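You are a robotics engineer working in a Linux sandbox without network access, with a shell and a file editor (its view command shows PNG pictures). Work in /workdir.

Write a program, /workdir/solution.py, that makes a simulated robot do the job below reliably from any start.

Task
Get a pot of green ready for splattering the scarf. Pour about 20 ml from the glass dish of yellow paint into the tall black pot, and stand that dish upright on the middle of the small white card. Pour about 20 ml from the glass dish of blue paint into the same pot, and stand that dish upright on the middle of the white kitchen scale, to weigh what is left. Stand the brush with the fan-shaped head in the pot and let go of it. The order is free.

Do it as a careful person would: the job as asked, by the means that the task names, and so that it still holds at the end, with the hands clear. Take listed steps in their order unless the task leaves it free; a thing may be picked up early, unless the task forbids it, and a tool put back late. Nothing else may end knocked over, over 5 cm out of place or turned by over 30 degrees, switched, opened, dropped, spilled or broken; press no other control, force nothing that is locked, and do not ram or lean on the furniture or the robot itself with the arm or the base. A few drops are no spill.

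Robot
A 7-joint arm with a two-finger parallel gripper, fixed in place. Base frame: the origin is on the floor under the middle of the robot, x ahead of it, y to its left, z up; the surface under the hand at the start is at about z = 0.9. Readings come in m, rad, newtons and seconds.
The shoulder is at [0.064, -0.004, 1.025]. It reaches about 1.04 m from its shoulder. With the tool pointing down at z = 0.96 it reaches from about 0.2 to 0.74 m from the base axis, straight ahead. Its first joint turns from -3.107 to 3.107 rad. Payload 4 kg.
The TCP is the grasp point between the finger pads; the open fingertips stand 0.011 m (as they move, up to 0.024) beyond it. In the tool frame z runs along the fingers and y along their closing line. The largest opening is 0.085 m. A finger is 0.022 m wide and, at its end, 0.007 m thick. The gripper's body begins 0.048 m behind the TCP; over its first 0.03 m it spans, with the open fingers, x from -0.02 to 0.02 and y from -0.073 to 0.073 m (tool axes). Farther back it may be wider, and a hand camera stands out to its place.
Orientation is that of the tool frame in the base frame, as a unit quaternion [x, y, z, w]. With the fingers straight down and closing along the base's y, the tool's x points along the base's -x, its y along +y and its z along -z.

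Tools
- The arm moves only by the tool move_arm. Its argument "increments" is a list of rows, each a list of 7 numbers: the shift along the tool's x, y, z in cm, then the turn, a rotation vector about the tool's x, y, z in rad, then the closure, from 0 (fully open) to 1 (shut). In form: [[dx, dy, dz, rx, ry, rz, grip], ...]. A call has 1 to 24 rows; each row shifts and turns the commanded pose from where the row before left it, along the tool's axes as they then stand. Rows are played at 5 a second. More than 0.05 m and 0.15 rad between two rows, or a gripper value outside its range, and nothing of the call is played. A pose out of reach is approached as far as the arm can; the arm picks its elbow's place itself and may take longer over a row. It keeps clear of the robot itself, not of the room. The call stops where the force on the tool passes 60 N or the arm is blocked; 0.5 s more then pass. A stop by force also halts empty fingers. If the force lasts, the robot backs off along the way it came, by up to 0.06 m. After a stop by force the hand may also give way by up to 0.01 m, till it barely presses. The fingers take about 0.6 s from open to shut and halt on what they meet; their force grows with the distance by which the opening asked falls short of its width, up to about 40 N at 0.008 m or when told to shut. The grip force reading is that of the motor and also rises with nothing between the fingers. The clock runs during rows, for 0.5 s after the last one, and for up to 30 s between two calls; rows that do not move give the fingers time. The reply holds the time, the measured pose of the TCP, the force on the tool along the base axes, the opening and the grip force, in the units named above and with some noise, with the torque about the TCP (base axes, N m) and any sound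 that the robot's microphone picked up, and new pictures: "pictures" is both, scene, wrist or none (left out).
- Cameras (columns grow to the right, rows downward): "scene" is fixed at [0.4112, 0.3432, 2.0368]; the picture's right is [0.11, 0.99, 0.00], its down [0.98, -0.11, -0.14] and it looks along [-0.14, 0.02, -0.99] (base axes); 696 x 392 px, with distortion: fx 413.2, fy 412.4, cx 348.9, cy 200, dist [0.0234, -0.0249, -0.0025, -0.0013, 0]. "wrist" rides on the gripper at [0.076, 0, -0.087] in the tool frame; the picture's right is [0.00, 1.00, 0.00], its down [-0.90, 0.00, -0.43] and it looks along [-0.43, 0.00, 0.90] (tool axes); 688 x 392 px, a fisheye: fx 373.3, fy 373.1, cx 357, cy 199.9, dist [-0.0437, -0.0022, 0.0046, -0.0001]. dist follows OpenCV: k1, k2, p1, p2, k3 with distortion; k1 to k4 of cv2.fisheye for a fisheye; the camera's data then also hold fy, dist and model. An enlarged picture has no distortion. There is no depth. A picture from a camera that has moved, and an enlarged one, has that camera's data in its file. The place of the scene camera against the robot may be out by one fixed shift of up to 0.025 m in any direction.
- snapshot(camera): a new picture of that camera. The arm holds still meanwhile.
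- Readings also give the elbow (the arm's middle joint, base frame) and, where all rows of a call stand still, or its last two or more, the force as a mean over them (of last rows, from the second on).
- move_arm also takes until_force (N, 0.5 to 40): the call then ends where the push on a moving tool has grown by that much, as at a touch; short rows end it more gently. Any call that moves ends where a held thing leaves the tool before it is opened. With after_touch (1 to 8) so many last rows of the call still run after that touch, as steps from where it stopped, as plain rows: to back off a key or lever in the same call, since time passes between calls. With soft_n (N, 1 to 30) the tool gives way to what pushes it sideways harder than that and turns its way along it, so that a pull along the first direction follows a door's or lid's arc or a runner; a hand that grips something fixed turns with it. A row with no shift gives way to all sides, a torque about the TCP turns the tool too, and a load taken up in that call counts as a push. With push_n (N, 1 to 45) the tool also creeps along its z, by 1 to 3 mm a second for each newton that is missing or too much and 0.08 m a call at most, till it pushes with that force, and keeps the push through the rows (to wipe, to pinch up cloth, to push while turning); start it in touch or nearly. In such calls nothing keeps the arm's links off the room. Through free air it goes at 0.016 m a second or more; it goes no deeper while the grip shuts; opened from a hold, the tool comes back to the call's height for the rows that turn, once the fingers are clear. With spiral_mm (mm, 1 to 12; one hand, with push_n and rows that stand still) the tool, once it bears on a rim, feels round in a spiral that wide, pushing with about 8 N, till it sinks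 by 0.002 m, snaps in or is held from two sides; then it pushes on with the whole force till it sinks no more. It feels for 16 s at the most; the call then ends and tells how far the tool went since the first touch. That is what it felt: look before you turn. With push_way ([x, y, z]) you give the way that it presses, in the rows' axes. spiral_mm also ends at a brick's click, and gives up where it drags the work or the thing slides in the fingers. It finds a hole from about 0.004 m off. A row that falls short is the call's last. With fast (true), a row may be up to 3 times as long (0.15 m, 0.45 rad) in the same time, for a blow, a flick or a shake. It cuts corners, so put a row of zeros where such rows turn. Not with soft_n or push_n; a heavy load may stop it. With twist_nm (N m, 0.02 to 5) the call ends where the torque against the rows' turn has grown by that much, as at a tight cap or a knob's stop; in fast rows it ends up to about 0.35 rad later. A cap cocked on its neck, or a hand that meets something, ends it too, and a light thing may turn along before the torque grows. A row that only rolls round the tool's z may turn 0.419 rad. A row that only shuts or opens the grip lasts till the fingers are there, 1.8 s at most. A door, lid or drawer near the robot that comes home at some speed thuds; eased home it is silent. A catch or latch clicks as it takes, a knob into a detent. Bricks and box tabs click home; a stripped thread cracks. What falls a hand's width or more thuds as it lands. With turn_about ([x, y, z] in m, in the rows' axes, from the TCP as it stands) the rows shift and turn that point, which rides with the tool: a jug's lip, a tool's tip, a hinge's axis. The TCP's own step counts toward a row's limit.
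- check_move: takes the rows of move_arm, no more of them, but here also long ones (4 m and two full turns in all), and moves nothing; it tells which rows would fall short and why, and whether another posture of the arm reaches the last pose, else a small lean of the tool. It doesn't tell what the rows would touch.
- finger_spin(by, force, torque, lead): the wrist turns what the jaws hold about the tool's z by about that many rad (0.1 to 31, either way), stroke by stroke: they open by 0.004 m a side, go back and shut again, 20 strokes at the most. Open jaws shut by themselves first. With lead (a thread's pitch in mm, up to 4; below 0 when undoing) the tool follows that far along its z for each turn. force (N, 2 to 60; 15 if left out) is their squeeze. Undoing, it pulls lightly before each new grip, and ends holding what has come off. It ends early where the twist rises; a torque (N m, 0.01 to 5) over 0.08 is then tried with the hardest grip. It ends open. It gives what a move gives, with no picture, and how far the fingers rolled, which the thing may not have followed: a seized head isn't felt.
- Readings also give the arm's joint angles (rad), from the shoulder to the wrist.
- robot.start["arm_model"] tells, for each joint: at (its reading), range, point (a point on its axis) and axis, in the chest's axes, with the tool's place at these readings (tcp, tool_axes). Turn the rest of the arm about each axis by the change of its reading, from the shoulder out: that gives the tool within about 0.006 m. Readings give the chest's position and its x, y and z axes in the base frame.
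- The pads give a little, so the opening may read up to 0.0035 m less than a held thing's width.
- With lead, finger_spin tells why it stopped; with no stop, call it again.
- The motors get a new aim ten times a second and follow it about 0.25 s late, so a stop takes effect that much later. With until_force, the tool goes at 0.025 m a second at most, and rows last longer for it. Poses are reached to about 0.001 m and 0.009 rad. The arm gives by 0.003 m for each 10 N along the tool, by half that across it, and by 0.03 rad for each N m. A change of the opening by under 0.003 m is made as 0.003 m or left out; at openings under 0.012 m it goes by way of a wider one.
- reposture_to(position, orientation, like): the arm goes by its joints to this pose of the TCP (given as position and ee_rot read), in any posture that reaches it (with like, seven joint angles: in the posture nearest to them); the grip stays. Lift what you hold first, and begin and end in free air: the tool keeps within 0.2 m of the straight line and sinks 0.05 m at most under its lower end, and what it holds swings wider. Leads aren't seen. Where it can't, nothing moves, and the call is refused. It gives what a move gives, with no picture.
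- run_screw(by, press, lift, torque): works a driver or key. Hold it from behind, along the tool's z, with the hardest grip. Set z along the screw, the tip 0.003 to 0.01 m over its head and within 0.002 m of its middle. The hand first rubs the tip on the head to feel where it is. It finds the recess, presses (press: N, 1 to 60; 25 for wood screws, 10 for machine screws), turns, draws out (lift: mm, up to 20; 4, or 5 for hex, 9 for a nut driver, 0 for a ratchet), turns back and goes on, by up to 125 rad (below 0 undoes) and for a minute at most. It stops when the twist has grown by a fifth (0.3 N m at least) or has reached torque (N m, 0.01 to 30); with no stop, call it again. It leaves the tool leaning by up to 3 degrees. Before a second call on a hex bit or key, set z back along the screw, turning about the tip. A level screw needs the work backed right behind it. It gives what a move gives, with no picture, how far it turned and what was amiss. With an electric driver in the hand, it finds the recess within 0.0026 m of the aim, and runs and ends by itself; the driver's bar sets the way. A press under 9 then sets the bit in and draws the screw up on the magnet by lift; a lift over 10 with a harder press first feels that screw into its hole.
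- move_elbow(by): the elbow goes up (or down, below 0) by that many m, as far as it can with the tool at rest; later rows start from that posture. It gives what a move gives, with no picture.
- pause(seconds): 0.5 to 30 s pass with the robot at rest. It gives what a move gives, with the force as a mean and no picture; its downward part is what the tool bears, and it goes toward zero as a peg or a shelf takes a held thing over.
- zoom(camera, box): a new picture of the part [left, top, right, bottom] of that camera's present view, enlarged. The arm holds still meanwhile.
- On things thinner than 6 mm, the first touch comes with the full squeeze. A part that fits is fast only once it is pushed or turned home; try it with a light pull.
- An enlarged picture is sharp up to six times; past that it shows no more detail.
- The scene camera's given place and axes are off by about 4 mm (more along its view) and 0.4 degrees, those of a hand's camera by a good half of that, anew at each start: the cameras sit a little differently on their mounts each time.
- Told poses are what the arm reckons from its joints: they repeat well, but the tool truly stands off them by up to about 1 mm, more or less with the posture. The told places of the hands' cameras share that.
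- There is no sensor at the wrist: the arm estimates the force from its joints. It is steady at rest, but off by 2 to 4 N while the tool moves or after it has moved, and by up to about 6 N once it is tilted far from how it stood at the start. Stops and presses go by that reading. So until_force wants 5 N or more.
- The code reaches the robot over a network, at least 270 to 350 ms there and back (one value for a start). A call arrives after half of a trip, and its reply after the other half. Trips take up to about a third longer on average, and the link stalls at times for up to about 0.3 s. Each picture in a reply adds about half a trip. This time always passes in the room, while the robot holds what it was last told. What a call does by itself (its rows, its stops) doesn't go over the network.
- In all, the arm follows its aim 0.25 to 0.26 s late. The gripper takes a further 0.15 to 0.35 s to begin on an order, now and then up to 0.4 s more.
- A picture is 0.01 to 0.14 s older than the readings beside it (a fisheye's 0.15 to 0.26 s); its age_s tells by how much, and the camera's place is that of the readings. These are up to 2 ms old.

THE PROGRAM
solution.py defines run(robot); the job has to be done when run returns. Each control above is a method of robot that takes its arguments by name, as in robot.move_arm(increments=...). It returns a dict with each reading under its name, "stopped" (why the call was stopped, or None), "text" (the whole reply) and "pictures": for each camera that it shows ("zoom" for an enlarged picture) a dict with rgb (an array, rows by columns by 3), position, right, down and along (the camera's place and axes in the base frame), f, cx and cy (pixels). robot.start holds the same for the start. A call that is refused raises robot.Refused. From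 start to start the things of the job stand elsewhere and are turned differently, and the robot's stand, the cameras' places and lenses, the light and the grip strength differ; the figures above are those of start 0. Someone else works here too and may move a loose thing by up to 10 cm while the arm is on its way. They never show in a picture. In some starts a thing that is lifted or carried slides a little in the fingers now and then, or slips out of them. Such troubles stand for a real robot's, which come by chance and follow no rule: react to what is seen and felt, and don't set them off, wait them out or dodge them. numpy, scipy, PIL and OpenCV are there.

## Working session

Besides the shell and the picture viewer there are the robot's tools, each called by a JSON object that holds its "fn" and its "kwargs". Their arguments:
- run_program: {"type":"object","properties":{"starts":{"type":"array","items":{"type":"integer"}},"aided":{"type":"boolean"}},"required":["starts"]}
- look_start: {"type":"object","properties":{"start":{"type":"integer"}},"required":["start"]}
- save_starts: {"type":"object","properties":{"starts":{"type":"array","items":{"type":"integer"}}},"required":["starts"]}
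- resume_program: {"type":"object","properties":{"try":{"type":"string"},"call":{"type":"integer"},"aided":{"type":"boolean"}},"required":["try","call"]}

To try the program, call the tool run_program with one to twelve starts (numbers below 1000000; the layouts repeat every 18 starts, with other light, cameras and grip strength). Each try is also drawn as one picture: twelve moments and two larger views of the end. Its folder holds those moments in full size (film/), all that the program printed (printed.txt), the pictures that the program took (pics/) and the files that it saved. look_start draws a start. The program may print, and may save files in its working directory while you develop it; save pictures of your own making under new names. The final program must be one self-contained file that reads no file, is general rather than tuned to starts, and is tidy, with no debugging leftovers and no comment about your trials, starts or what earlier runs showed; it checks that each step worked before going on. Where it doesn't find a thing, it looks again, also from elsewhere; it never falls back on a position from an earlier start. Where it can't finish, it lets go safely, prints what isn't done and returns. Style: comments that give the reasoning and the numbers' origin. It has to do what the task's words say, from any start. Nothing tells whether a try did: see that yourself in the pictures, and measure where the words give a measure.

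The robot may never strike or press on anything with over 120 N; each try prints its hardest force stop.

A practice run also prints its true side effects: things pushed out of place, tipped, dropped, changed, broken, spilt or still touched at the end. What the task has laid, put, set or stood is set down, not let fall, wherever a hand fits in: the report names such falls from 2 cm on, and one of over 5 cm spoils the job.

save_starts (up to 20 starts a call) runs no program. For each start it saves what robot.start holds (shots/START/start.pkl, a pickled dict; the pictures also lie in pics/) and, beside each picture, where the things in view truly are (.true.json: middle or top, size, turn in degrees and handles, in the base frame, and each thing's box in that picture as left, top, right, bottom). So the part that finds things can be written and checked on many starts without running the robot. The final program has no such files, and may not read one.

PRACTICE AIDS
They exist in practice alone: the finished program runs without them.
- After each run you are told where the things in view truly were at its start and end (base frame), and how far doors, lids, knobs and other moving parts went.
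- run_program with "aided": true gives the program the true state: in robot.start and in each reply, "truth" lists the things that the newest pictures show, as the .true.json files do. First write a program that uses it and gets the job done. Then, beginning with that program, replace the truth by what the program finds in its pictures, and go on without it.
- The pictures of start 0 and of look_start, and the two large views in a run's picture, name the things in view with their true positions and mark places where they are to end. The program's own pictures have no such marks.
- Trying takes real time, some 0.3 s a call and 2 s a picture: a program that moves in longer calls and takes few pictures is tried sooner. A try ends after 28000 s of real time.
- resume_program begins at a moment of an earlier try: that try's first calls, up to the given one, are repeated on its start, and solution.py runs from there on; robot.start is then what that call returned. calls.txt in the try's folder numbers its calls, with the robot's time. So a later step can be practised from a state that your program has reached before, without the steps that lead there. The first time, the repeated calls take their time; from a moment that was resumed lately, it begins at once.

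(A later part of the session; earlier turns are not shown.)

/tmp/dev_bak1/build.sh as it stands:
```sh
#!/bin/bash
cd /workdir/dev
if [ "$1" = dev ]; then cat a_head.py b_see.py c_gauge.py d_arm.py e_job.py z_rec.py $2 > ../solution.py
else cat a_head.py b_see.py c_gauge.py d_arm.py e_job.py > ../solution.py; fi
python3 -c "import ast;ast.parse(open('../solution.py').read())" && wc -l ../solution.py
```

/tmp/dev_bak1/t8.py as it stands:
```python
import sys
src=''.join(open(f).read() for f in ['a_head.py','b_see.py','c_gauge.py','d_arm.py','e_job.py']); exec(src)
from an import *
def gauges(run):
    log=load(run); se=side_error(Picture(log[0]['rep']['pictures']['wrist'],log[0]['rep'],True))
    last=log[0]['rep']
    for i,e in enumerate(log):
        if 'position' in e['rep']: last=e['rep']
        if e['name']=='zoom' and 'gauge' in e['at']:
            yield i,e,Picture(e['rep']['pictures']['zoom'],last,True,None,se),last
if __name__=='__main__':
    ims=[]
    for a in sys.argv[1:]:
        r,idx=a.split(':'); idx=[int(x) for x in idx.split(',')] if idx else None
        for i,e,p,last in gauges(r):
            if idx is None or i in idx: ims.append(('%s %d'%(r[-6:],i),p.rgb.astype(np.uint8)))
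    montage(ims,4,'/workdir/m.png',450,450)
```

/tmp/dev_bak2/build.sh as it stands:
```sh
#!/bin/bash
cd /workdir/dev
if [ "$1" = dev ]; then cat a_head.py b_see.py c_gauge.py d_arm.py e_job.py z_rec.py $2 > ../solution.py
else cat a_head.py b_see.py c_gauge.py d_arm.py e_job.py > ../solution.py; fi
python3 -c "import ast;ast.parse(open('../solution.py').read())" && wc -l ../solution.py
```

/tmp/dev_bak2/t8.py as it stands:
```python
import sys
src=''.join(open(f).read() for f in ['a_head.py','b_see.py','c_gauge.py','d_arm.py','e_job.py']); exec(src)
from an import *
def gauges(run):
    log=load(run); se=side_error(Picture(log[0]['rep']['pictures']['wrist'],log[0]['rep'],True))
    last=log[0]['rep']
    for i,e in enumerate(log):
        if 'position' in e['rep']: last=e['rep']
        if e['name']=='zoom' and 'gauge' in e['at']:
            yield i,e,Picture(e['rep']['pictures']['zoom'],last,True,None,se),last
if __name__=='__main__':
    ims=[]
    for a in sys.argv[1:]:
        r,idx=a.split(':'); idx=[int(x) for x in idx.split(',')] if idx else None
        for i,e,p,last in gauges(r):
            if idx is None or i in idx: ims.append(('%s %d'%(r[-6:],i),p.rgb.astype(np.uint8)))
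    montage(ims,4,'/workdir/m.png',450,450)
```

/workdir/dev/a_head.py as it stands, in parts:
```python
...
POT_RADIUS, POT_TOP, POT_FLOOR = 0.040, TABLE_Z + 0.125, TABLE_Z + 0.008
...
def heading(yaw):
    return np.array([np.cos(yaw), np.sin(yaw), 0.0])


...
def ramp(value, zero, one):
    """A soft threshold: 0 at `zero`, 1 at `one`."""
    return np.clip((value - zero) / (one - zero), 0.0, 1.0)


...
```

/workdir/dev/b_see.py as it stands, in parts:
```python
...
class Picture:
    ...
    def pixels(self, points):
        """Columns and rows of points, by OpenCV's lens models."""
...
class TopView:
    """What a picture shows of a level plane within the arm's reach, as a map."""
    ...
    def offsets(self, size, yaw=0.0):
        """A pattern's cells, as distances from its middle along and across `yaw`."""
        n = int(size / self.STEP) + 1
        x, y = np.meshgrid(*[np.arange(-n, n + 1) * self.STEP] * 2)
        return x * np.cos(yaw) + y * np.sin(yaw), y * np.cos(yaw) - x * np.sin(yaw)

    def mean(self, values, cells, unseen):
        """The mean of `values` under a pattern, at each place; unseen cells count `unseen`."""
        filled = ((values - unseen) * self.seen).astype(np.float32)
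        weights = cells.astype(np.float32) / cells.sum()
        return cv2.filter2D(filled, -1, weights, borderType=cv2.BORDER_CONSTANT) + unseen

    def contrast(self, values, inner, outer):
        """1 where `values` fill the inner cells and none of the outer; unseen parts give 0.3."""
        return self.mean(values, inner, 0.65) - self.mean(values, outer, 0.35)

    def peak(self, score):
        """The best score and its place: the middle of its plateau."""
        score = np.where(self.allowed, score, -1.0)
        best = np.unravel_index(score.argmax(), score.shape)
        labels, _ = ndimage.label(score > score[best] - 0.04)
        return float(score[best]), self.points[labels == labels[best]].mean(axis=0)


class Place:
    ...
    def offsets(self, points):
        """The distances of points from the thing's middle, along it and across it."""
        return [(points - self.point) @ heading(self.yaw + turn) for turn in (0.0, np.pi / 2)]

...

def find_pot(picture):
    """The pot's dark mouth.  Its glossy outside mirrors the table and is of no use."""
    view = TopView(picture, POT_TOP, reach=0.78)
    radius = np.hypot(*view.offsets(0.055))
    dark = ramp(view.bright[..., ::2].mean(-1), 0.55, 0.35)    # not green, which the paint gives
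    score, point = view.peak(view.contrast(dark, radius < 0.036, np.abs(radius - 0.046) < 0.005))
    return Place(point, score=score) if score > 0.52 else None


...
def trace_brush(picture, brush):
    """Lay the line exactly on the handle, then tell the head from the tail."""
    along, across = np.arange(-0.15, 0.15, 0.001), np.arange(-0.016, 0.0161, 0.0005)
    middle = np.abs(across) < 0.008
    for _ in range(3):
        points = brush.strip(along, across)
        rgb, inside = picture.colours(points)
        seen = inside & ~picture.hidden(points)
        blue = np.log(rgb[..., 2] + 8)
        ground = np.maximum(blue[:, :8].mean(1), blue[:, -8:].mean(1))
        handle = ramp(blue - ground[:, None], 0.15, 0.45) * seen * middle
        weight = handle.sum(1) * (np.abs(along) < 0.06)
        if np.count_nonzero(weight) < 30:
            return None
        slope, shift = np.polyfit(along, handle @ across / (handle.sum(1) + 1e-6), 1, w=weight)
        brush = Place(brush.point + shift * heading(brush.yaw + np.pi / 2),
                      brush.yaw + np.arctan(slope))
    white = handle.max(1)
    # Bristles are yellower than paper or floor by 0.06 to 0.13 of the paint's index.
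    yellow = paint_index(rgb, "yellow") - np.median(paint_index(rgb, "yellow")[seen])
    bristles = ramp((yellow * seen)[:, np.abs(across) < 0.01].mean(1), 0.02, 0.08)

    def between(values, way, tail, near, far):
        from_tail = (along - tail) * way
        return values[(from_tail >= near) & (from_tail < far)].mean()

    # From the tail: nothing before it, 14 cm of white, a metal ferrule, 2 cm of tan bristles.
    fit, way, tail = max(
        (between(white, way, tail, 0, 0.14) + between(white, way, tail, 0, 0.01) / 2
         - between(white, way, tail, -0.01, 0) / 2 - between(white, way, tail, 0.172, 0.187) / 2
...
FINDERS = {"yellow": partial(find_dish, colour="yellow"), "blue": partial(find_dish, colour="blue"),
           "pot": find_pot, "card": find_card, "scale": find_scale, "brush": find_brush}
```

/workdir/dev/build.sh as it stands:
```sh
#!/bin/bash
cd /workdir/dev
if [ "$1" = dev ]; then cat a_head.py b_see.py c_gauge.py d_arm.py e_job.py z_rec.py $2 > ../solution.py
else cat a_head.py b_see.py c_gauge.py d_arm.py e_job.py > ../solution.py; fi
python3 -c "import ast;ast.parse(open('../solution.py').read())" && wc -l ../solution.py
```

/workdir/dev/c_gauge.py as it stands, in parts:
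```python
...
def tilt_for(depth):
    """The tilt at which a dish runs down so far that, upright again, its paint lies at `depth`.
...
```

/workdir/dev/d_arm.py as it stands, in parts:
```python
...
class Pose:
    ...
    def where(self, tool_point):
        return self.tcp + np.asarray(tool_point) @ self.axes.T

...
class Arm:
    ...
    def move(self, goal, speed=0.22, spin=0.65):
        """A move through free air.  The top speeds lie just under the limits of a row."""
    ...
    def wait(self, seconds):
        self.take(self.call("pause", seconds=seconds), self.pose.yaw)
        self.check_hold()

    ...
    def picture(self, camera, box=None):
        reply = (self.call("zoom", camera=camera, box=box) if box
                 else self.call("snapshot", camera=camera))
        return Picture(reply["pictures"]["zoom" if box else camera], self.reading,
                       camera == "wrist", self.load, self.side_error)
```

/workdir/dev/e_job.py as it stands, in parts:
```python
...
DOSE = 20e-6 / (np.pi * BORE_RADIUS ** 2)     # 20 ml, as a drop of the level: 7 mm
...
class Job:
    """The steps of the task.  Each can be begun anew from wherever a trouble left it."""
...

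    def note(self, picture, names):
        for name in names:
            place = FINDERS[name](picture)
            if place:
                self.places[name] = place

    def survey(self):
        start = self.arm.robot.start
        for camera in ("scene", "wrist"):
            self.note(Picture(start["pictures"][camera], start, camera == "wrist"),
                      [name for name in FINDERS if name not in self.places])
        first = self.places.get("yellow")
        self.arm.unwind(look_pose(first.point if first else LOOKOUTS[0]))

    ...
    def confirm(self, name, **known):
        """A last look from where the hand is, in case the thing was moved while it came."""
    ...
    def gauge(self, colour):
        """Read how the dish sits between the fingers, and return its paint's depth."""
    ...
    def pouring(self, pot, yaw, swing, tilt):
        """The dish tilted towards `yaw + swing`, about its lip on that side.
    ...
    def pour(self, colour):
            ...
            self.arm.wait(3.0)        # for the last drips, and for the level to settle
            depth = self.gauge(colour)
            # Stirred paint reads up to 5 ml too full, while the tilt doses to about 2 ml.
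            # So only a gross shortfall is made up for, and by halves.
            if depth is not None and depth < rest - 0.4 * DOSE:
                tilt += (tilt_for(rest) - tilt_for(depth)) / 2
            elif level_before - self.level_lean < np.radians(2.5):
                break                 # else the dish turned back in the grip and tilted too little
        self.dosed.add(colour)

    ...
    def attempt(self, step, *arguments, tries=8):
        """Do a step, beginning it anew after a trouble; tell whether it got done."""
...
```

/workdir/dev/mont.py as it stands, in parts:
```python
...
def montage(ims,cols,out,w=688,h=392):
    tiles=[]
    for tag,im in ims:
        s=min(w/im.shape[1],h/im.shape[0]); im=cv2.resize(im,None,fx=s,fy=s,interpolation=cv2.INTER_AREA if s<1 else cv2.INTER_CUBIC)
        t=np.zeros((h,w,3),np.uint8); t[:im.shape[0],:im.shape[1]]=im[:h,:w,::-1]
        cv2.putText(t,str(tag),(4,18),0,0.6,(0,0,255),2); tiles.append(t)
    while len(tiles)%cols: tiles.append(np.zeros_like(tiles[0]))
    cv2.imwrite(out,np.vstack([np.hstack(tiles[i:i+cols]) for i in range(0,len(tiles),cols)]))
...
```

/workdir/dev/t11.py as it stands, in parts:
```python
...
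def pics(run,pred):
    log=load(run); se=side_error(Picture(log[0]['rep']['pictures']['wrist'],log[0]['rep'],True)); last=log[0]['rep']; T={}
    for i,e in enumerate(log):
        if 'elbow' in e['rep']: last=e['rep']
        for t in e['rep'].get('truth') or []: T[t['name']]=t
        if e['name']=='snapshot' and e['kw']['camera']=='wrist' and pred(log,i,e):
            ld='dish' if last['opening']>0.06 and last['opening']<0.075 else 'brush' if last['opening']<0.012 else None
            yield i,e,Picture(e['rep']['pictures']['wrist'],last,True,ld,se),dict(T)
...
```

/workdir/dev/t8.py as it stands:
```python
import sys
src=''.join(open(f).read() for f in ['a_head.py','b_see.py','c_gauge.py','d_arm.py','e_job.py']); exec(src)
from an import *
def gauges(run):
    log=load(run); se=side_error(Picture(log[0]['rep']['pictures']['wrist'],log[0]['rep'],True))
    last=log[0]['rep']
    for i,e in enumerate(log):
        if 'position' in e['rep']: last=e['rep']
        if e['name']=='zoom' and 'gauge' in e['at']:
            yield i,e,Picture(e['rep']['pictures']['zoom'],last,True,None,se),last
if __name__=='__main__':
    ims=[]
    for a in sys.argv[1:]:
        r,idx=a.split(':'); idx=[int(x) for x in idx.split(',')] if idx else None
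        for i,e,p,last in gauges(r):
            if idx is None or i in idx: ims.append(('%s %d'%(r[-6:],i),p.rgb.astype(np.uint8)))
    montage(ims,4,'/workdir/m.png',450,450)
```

View /workdir/m.png

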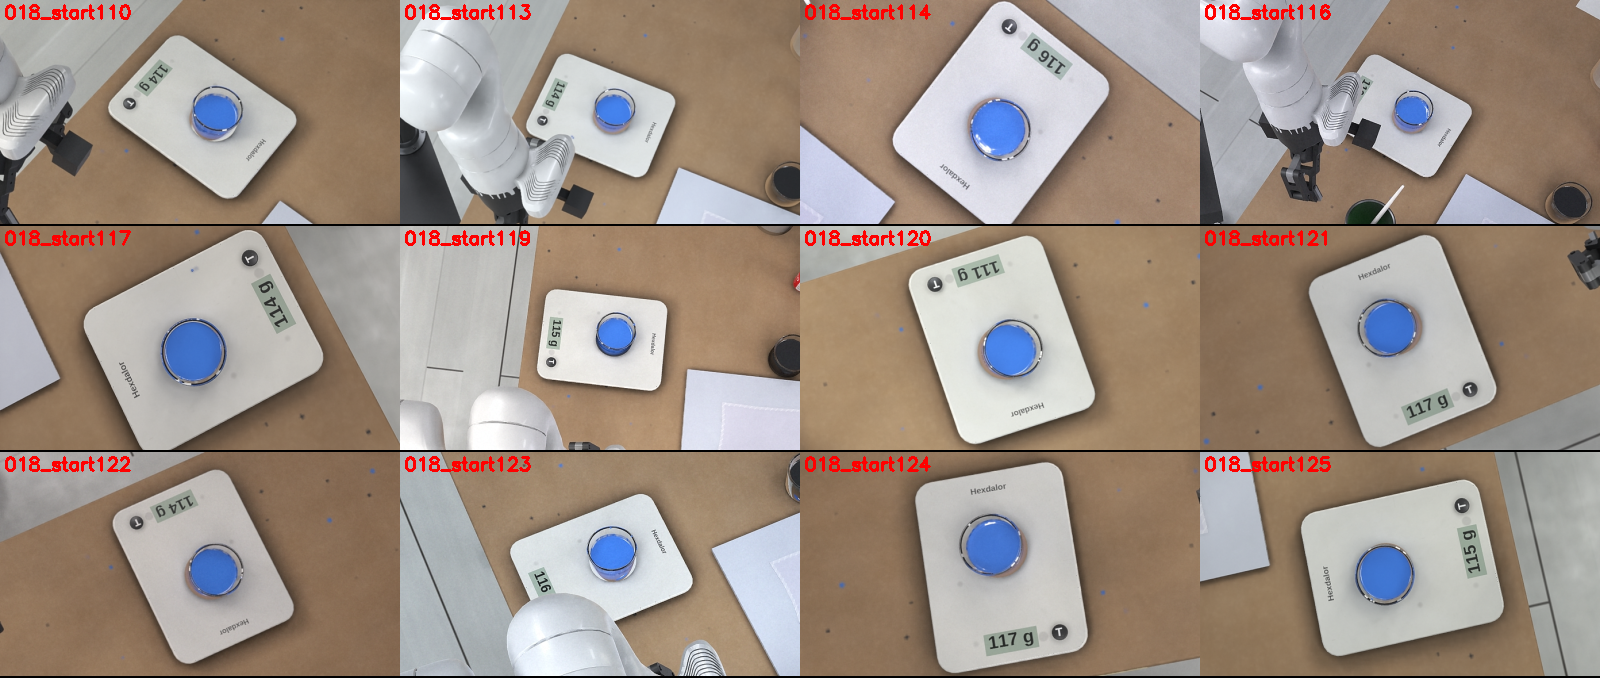

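```bash
cd /workdir/dev; cat > t14.py <<'E'
from t11 import *
POT={110:(0.365,0.386),117:(0.435,0.398),120:(0.549,-0.01),114:(0.449,0.061),122:(0.471,0.41),124:(0.421,0.445)}
ims=[]
def potscore(p):
    view = TopView(p, POT_TOP, reach=0.78)
    radius = np.hypot(*view.offsets(0.055))
    dark = ramp(view.bright[..., ::2].mean(-1), 0.55, 0.35)
    sc=view.contrast(dark, radius < 0.036, np.abs(radius - 0.046) < 0.005)
    s,pt=view.peak(sc)
    far=np.linalg.norm(view.points-pt,axis=-1)>0.05
    return s,pt,np.where(view.allowed&far,sc,-1).max()
for st,pp in POT.items():
    for i,e,p,T in pics('018_start%d'%st,lambda log,i,e:'pour' in e['at'] or ('stand_brush' in e['at'] and 'pick_brush' not in e['at'] and 'locate' in e['at'])):
        s,pt,other=potscore(p)
        print(st,i,e['at'].split('>')[-2][:8],'%.2f other %.2f'%(s,other),np.round((pt[:2]-pp)*1000))
        if st in (120,117) : ims.append(('%d %d'%(st,i),p.rgb.astype(np.uint8)))
montage(ims,4,'/workdir/m.png',400,228)
E
python3 t14.py
```

```text
110 15 go_and_l 0.95 other 0.41 [3. 2.]
110 19 confirm: 0.63 other 0.41 [-4.  3.]
110 57 go_and_l 0.87 other 0.41 [2. 4.]
110 61 confirm: 0.60 other 0.41 [-4.  3.]
110 99 go_and_l 0.65 other 0.41 [1. 3.]
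110 121 go_and_l 0.85 other 0.45 [2. 3.]
117 15 go_and_l 0.97 other 0.41 [-3.  2.]
117 19 confirm: 0.58 other 0.43 [-4.  1.]
117 58 go_and_l 0.91 other 0.41 [-3.  2.]
117 62 confirm: 0.58 other 0.41 [-3.  1.]
117 100 go_and_l 0.65 other 0.41 [-3.  3.]
117 121 go_and_l 0.87 other 0.45 [-3.  2.]
120 15 go_and_l 0.97 other 0.41 [ 1. -3.]
120 19 confirm: 0.64 other 0.41 [1. 3.]
120 57 go_and_l 0.93 other 0.41 [ 1. -3.]
120 61 confirm: 0.63 other 0.43 [1. 3.]
120 68 confirm: 0.57 other 0.42 [0. 4.]
120 129 go_and_l 0.66 other 0.41 [ 1. -3.]
120 150 go_and_l 0.87 other 0.45 [ 1. -3.]
114 15 go_and_l 0.95 other 0.41 [0. 2.]
114 19 confirm: 0.60 other 0.41 [-2.  3.]
114 59 go_and_l 0.89 other 0.41 [1. 3.]
114 63 confirm: 0.60 other 0.41 [-2.  3.]
114 100 go_and_l 0.64 other 0.41 [-1.  3.]
114 121 go_and_l 0.87 other 0.52 [-1.  2.]
122 15 go_and_l 0.96 other 0.41 [0. 0.]
122 19 confirm: 0.61 other 0.43 [-3.  2.]
122 57 go_and_l 0.90 other 0.41 [1. 0.]
122 61 confirm: 0.62 other 0.41 [-2.  1.]
122 100 go_and_l 0.61 other 0.41 [1. 0.]
122 121 go_and_l 0.82 other 0.65 [1. 1.]
124 29 go_and_l 0.99 other 0.41 [2. 1.]
124 33 confirm: 0.65 other 0.41 [-5.  3.]
124 72 go_and_l 0.95 other 0.41 [2. 1.]
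124 76 confirm: 0.63 other 0.44 [-5.  3.]
124 129 go_and_l 0.67 other 0.41 [2. 1.]
124 150 go_and_l 0.89 other 0.46 [2. 0.]
```

View /workdir/m.png

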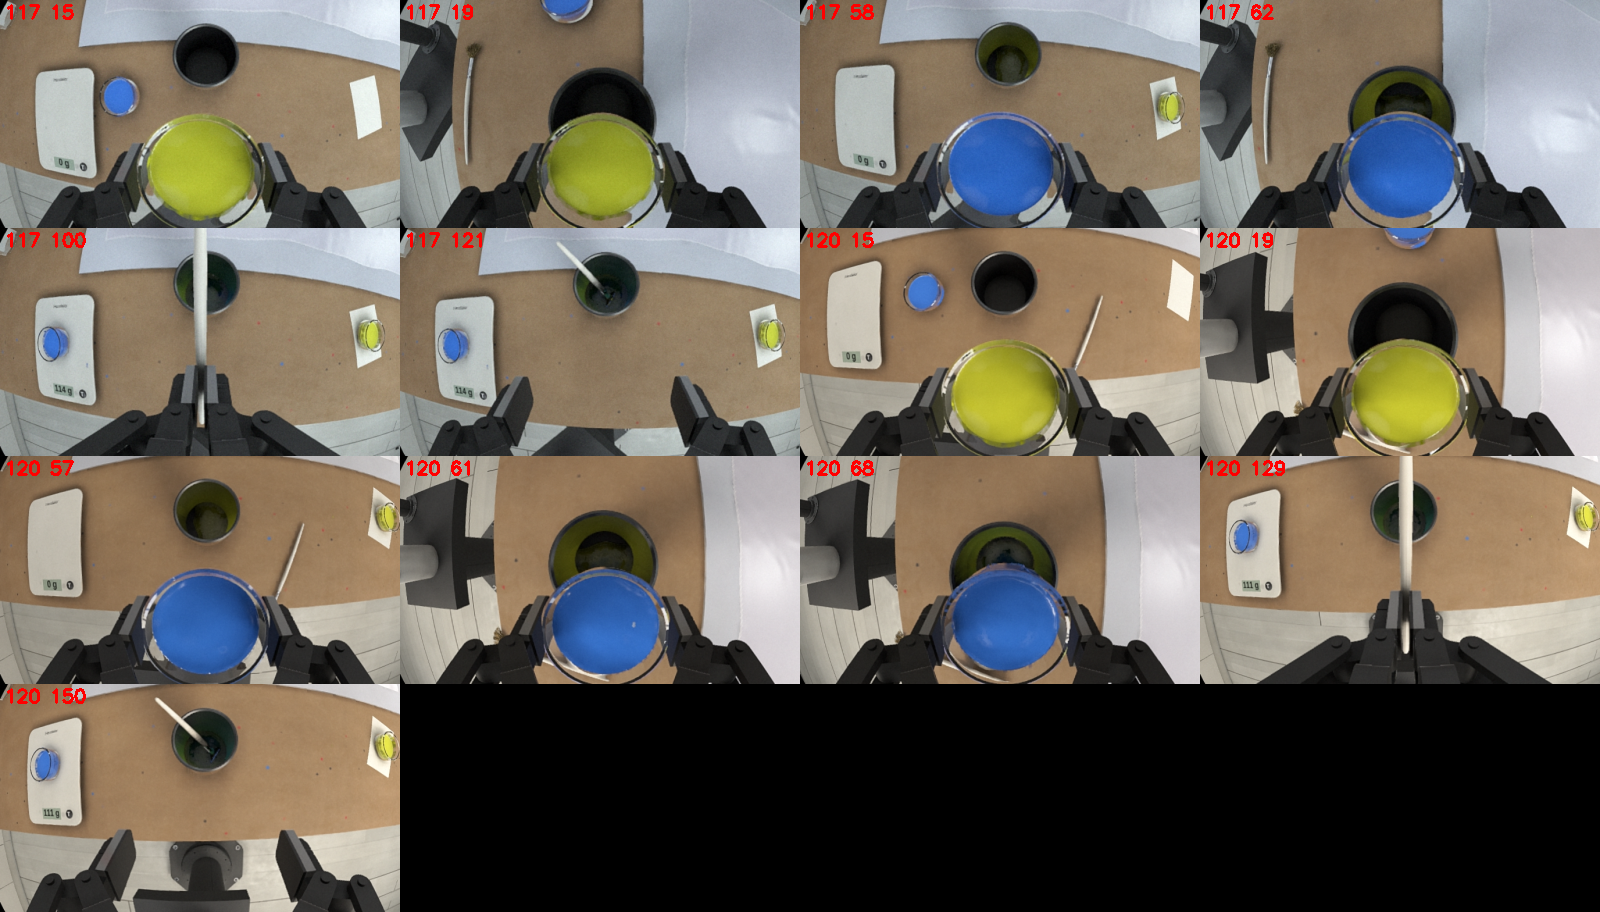

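```bash
cd /workdir/dev; cat > t15.py <<'E'
from t11 import *
import os,re
ims=[]
for d in sorted(glob.glob('/workdir/runs/018*'))+sorted(glob.glob('/workdir/runs/016*')):
    run=os.path.basename(d)
    first=None
    for i,e,p,T in pics(run,lambda log,i,e:'go_and_look' in e['at'] or 'locate' in e['at']):
        view = TopView(p, POT_TOP, reach=0.78)
        radius = np.hypot(*view.offsets(0.055))
        dark = ramp(view.bright[..., ::2].mean(-1), 0.55, 0.35)
        sc=view.contrast(dark, radius < 0.036, np.abs(radius - 0.046) < 0.005)
        if first is None:
            if 'pour' not in e['at']: continue
            first=view.peak(sc)[1]
        far=np.linalg.norm(view.points-first,axis=-1)>0.06
        s,pt=view.peak(np.where(far,sc,-1))
        if s>0.49:
            print(run,i,'%.2f'%s,np.round(pt,3),p.load)
            im=p.rgb.astype(np.uint8).copy(); u,v=p.pixels(pt); cv2.circle(im,(int(u),int(v)),25,(255,0,0),2); ims.append(('%s %d %.2f'%(run[9:],i,s),im))
montage(ims[:16],4,'/workdir/m.png',400,228)
E
python3 t15.py
```

```text
018_start113 83 0.49 [0.308 0.36  1.025] dish
018_start114 121 0.52 [0.291 0.053 1.025] None
018_start116 42 0.51 [ 0.428 -0.016  1.025] None
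018_start117 42 0.53 [0.431 0.074 1.025] None
018_start117 70 0.53 [0.347 0.422 1.025] dish
018_start117 84 0.52 [0.346 0.422 1.025] None
018_start119 29 0.56 [0.446 0.269 1.025] dish
018_start119 42 0.56 [0.447 0.273 1.025] None
018_start119 69 0.52 [0.329 0.414 1.025] dish
018_start119 82 0.52 [0.327 0.414 1.025] None
018_start120 42 0.54 [ 0.403 -0.284  1.025] None
018_start120 114 0.52 [ 0.348 -0.116  1.025] None
018_start121 42 0.52 [0.509 0.073 1.025] None
018_start122 42 0.54 [0.447 0.139 1.025] None
018_start122 45 0.50 [0.167 0.302 1.025] None
018_start122 82 0.49 [0.107 0.392 1.025] None
018_start122 121 0.65 [0.312 0.281 1.025] None
018_start123 84 0.50 [0.391 0.383 1.025] None
018_start123 121 0.50 [0.337 0.237 1.025] None
018_start124 43 0.52 [0.444 0.337 1.025] dish
018_start124 56 0.52 [0.448 0.335 1.025] None
016_start1012 42 0.52 [ 0.336 -0.157  1.025] None
016_start1012 45 0.56 [0.364 0.119 1.025] None
016_start1012 59 0.56 [0.362 0.118 1.025] None
016_start1012 96 0.57 [0.334 0.254 1.025] None
016_start1012 133 0.51 [0.364 0.027 1.025] None
016_start19 42 0.51 [0.493 0.242 1.025] None
016_start19 106 0.52 [0.367 0.399 1.025] dish
016_start19 120 0.53 [0.366 0.401 1.025] None
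016_start54018 29 0.49 [0.367 0.326 1.025] dish
016_start723 29 0.50 [0.419 0.315 1.025] dish
016_start723 42 0.51 [0.422 0.312 1.025] None
```

View /workdir/m.png

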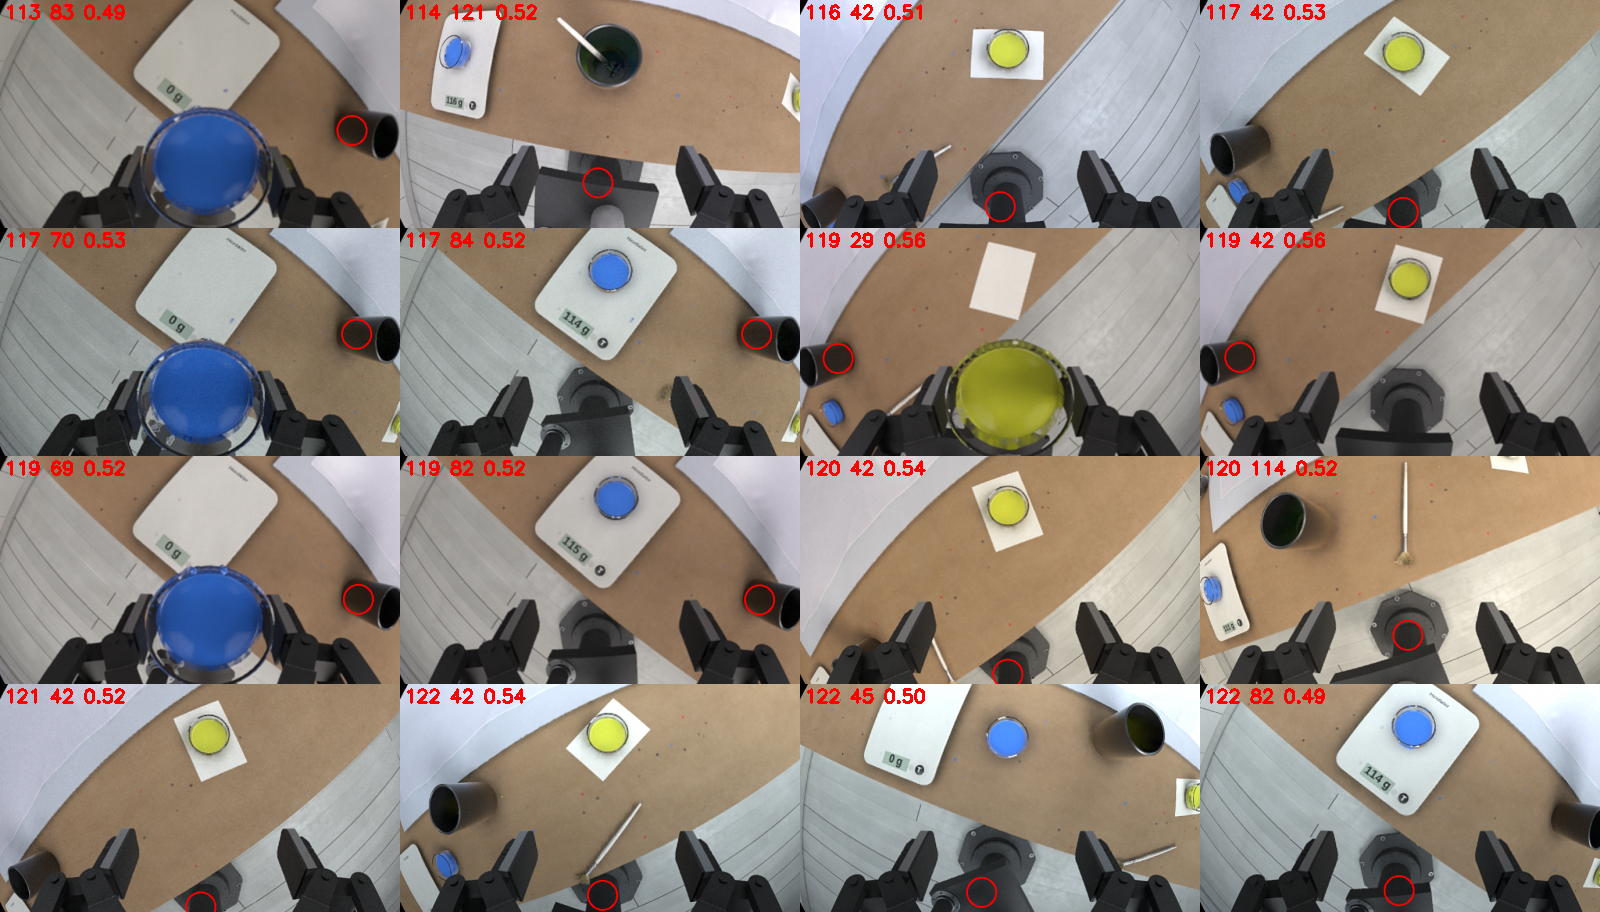

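```bash
cd /workdir/dev; python3 - <<'E'
s=open('e_job.py').read()
old=s[s.index('    def note(self'):s.index('    def survey')]
new='''    def note(self, picture, names):
        """Things seen in passing.  Only a clear sight replaces an earlier one: the robot's
        dark stand, or a thing cut by the picture's edge, can score up to about 0.65.
        """
        for name in names:
            place = FINDERS[name](picture)
            if place and (name not in self.places or place.score > 0.7):
                self.places[name] = place

'''
s=s.replace(old,new)
old=s[s.index('        for _ in range(3):\n            pot, level_before'):s.index('        self.dosed.add(colour)')]
new='''        for _ in range(3):
            pot = self.confirm("pot", least=0.46)     # the dish hides half of it
            level_before = self.level_lean
            self.arm.move(self.pouring(pot, yaw, swing, 0.0))
            self.tilts[colour] = tilt
            self.arm.move(self.pouring(pot, yaw, swing, tilt), spin=0.22)
            self.arm.wait(5.0)        # the stream has thinned to drips by then
            self.arm.move(self.pouring(pot, yaw, swing, 0.0), spin=0.26)
            self.arm.wait(3.0)        # for the last drips, and for the level to settle
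            depth = self.gauge(colour)
            if level_before - self.level_lean > np.radians(3):
                continue              # the dish turned back in the grip, so it tilted too little
            # Stirred paint reads up to 5 ml too full, while the tilt doses to about 2 ml.
            # So only a gross shortfall is made up for, and by halves.
            if depth is None or depth > rest - 0.4 * DOSE:
                break
            tilt += (tilt_for(rest) - tilt_for(depth)) / 2
'''
s=s.replace(old,new)
open('e_job.py','w').write(s)
s=open('b_see.py').read()
s=s.replace("def find_pot(picture):","def find_pot(picture, least=0.52):").replace("if score > 0.52 else None","if score > least else None")
open('b_see.py','w').write(s)
E
python3 an.py 018_start120 calls 60 125 | cut -c1-170; python3 an.py 018_start120 pics 62,67,68,73,94,98,102,111,114,116,120 4,400,228 2>&1 | tail -1
```

```text
 60 zoom      pour>check_grip>_g>gauge>picture
 61 snapshot  pour>confirm>picture
 62 move_arm  t135.2 [ 0.5489 -0.0327  1.0708] y  88 l 19.5 op0.0664 g35.1 Fz-1.5 pour>move
 63 move_arm  t140.6 [ 0.5497 -0.0296  1.0891] y  89 l-17.0 op0.0661 g35.0 Fz-2.3 pour>move
 64 pause     t146.4 [ 0.5497 -0.0296  1.0896] y  88 l-17.0 op0.0661 g34.5 Fz-2.3 pour>wait
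 65 move_arm  t151.3 [ 0.5499 -0.0319  1.0702] y  89 l 19.5 op0.0661 g34.5 Fz-1.5 pour>move
 66 pause     t155.1 [ 0.5499 -0.0318  1.0703] y  89 l 19.5 op0.0661 g34.8 Fz-1.5 pour>wait
 67 zoom      pour>_g>gauge>picture
 68 snapshot  pour>confirm>picture
 69 move_arm  t157.6 [ 0.5482 -0.0335  1.0687] y  88 l 15.3 op0.0661 g34.9 Fz-1.4 pour>move
 70 move_arm  t161.0 [ 0.5483 -0.033   1.0803] y  88 l -4.9 op0.0661 g35.0 Fz-1.9 pour>move
 71 move_arm  t164.5 [ 0.5485 -0.0293  1.0905] y  89 l-25.7 op0.0661 g34.9 Fz-2.3 pour>move
 72 pause     t170.3 [ 0.5484 -0.0294  1.0907] y  89 l-25.7 op0.0661 g35.4 Fz-2.2 pour>wait
 73 move_arm  t175.5 [ 0.5486 -0.0336  1.0692] y  88 l 15.3 op0.0661 g35.1 Fz-0.9 pour>move
 74 pause     t179.3 [ 0.5486 -0.0334  1.0692] y  89 l 15.2 op0.0661 g34.7 Fz-0.9 pour>wait
 75 zoom      pour>_g>gauge>picture
 76 move_arm  t183.4 [0.4398 0.2547 1.1702] y  34 l 20.3 op0.0661 g34.9 Fz-1.8 stand_dish>middle_of>locate>go_and_look>move
 77 snapshot  stand_dish>middle_of>locate>go_and_look>picture
 78 zoom      stand_dish>_g>gauge>picture
 79 check_mov stand_dish>dish_pose>roomiest>can_follow
 80 move_arm  t187.7 [0.5499 0.3171 1.0894] y  33 l 15.3 op0.0661 g34.4 Fz-1.0 stand_dish>set_down>move
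 81 move_arm  t189.7 [0.5479 0.3186 0.9777] y  33 l 15.0 op0.0661 g34.4 Fz-0.4 stand_dish>set_down>move
 82 snapshot  stand_dish>set_down>picture
 83 move_arm  t194.0 [0.5484 0.3186 0.9558] y  33 l 15.0 op0.0661 g34.7 Fz 0.1 stand_dish>set_down>feel
 84 move_arm  t197.0 [0.5493 0.3185 0.9466] y  33 l 15.3 op0.0661 g34.8 Fz 0.8 stand_dish>set_down>feel STOP stopped in row 11: the force on the tool
 85 move_arm  t199.2 [0.5481 0.3178 0.9463] y  33 l 15.3 op0.0661 g35.0 Fz 0.3 stand_dish>set_down>feel STOP stopped in row 6: the force on the tool 
 86 move_arm  t201.0 [0.5482 0.3178 0.9463] y  33 l 15.3 op0.0851 g 0.0 Fz 0.0 stand_dish>set_down>fingers
 87 zoom      stand_dish>_g>gauge>picture
 88 move_arm  t203.6 [0.5483 0.3184 1.0901] y  33 l 15.3 op0.0851 g 0.0 Fz-1.8 stand_dish>move
 89 move_arm  t205.6 [0.4376 0.2549 1.17  ] y  34 l 20.3 op0.0851 g 0.1 Fz-0.3 middle_of>locate>go_and_look>move
 90 snapshot  middle_of>locate>go_and_look>picture
 91 snapshot  picture
 92 move_arm  t211.6 [ 0.3468 -0.1178  1.1717] y -23 l 20.1 op0.0851 g 0.1 Fz-1.1 pick_brush>locate>go_and_look>move
 93 snapshot  pick_brush>locate>go_and_look>picture
 94 check_mov pick_brush>roomiest>can_follow
 95 move_arm  t218.1 [ 0.4063 -0.139   1.1362] y  68 l 15.8 op0.0851 g 0.0 Fz 0.2 pick_brush>move
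 96 move_arm  t222.7 [ 0.4646 -0.1583  1.0998] y 157 l 11.9 op0.0851 g 0.2 Fz-0.6 pick_brush>move
 97 snapshot  pick_brush>confirm>picture
 98 move_arm  t225.5 [ 0.5207 -0.1808  1.0905] y 157 l 12.4 op0.0337 g 0.1 Fz-0.6 pick_brush>move
 99 move_arm  t227.9 [ 0.5219 -0.1819  0.94  ] y 157 l 11.7 op0.0337 g 0.1 Fz 0.4 pick_brush>move
100 snapshot  pick_brush>picture
101 move_arm  t231.9 [ 0.5213 -0.1809  0.9251] y 157 l 11.6 op0.0337 g 0.1 Fz 0.3 pick_brush>feel STOP stopped in row 13: the force on the tool
102 move_arm  t233.7 [ 0.5216 -0.1812  0.9251] y 157 l 12.1 op0.0337 g 0.4 Fz 0.1 pick_brush>feel STOP stopped in row 5: the force on the tool 
103 move_arm  t235.1 [ 0.5215 -0.1808  0.9264] y 157 l 12.2 op0.0337 g 0.0 Fz-1.1 pick_brush>move
104 move_arm  t236.9 [ 0.5215 -0.1808  0.9264] y 157 l 12.2 op0.0056 g36.1 Fz-1.1 pick_brush>grasp>fingers
105 move_arm  t242.1 [ 0.5209 -0.1818  1.0907] y 157 l 12.0 op0.0000 g30.2 Fz-1.8 pick_brush>move STOP stopped in row 22: the held thing left t
106 check_mov can_follow
107 move_arm  t243.8 [ 0.521  -0.1816  1.0906] y 157 l 12.0 op0.0000 g31.0 Fz-1.9 move
108 move_arm  t246.0 [ 0.521  -0.1816  1.0906] y 157 l 12.0 op0.0851 g 0.1 Fz-2.0 fingers
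109 move_arm  t250.7 [ 0.4385 -0.1487  1.1306] y  68 l 16.0 op0.0851 g 0.1 Fz-0.9 pick_brush>locate>go_and_look>move
110 move_arm  t255.4 [ 0.3559 -0.114   1.1694] y -22 l 20.2 op0.0851 g 0.1 Fz-0.6 pick_brush>locate>go_and_look>move
111 reposture t263.2 [ 0.3549 -0.1149  1.1706] y -21 l 19.8 op0.0851 g 0.1 Fz-0.4 pick_brush>locate>go_and_look>unwind
112 snapshot  pick_brush>locate>go_and_look>picture
113 move_arm  t266.2 [ 0.4052 -0.1355  1.1701] y -22 l 20.2 op0.0851 g 0.1 Fz-1.0 pick_brush>locate>go_and_look>move
114 snapshot  pick_brush>locate>go_and_look>picture
115 check_mov pick_brush>roomiest>can_follow
116 move_arm  t272.8 [ 0.4591 -0.1565  1.1349] y  68 l 16.3 op0.0851 g 0.0 Fz 0.4 pick_brush>move
117 move_arm  t277.4 [ 0.5119 -0.1774  1.0996] y 158 l 12.0 op0.0851 g 0.0 Fz-0.2 pick_brush>move
118 snapshot  pick_brush>confirm>picture
119 move_arm  t280.7 [ 0.5687 -0.2011  1.0905] y 158 l 11.8 op0.0344 g 0.0 Fz-0.2 pick_brush>move
120 move_arm  t283.1 [ 0.5703 -0.2011  0.9408] y 158 l 11.8 op0.0344 g 0.1 Fz 1.5 pick_brush>move
121 snapshot  pick_brush>picture
122 move_arm  t287.5 [ 0.569  -0.2004  0.9241] y 158 l 11.7 op0.0344 g 0.1 Fz 0.5 pick_brush>feel STOP stopped in row 15: the force on the tool
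123 move_arm  t289.3 [ 0.5691 -0.2006  0.9242] y 158 l 12.2 op0.0347 g 0.0 Fz 0.7 pick_brush>feel STOP stopped in row 5: the force on the tool 
124 move_arm  t290.8 [ 0.5693 -0.2005  0.9259] y 158 l 12.2 op0.0344 g 0.2 Fz-1.3 pick_brush>move
125 move_arm  t292.6 [ 0.5693 -0.2005  0.9259] y 158 l 12.2 op0.0056 g35.4 Fz-1.4 pick_brush>grasp>fingers
IndexError: list index out of range
```

```bash
cd /workdir/dev; cat z_swap.py; cat > z_x6.py <<'E'

def _run(robot):
    job = Job(robot)
    job.survey()
    job.attempt(job.use_dish, "yellow", "scale")
    sc = job.places["scale"]
    p = job.arm.picture("wrist")
    u, v = p.pixels(sc.point - 0.085 * heading(sc.yaw))
    job.arm.picture("wrist", [int(max(u - 80, 0)), int(max(v - 60, 0)), int(min(u + 80, 688)), int(min(v + 60, 392))])
E
./build.sh dev z_x6.py
```

```text
_use = Job.use_dish
Job.use_dish = lambda self, colour, mark: _use(self, colour, 'card' if mark == 'scale' else 'scale')
1175 ../solution.py
```

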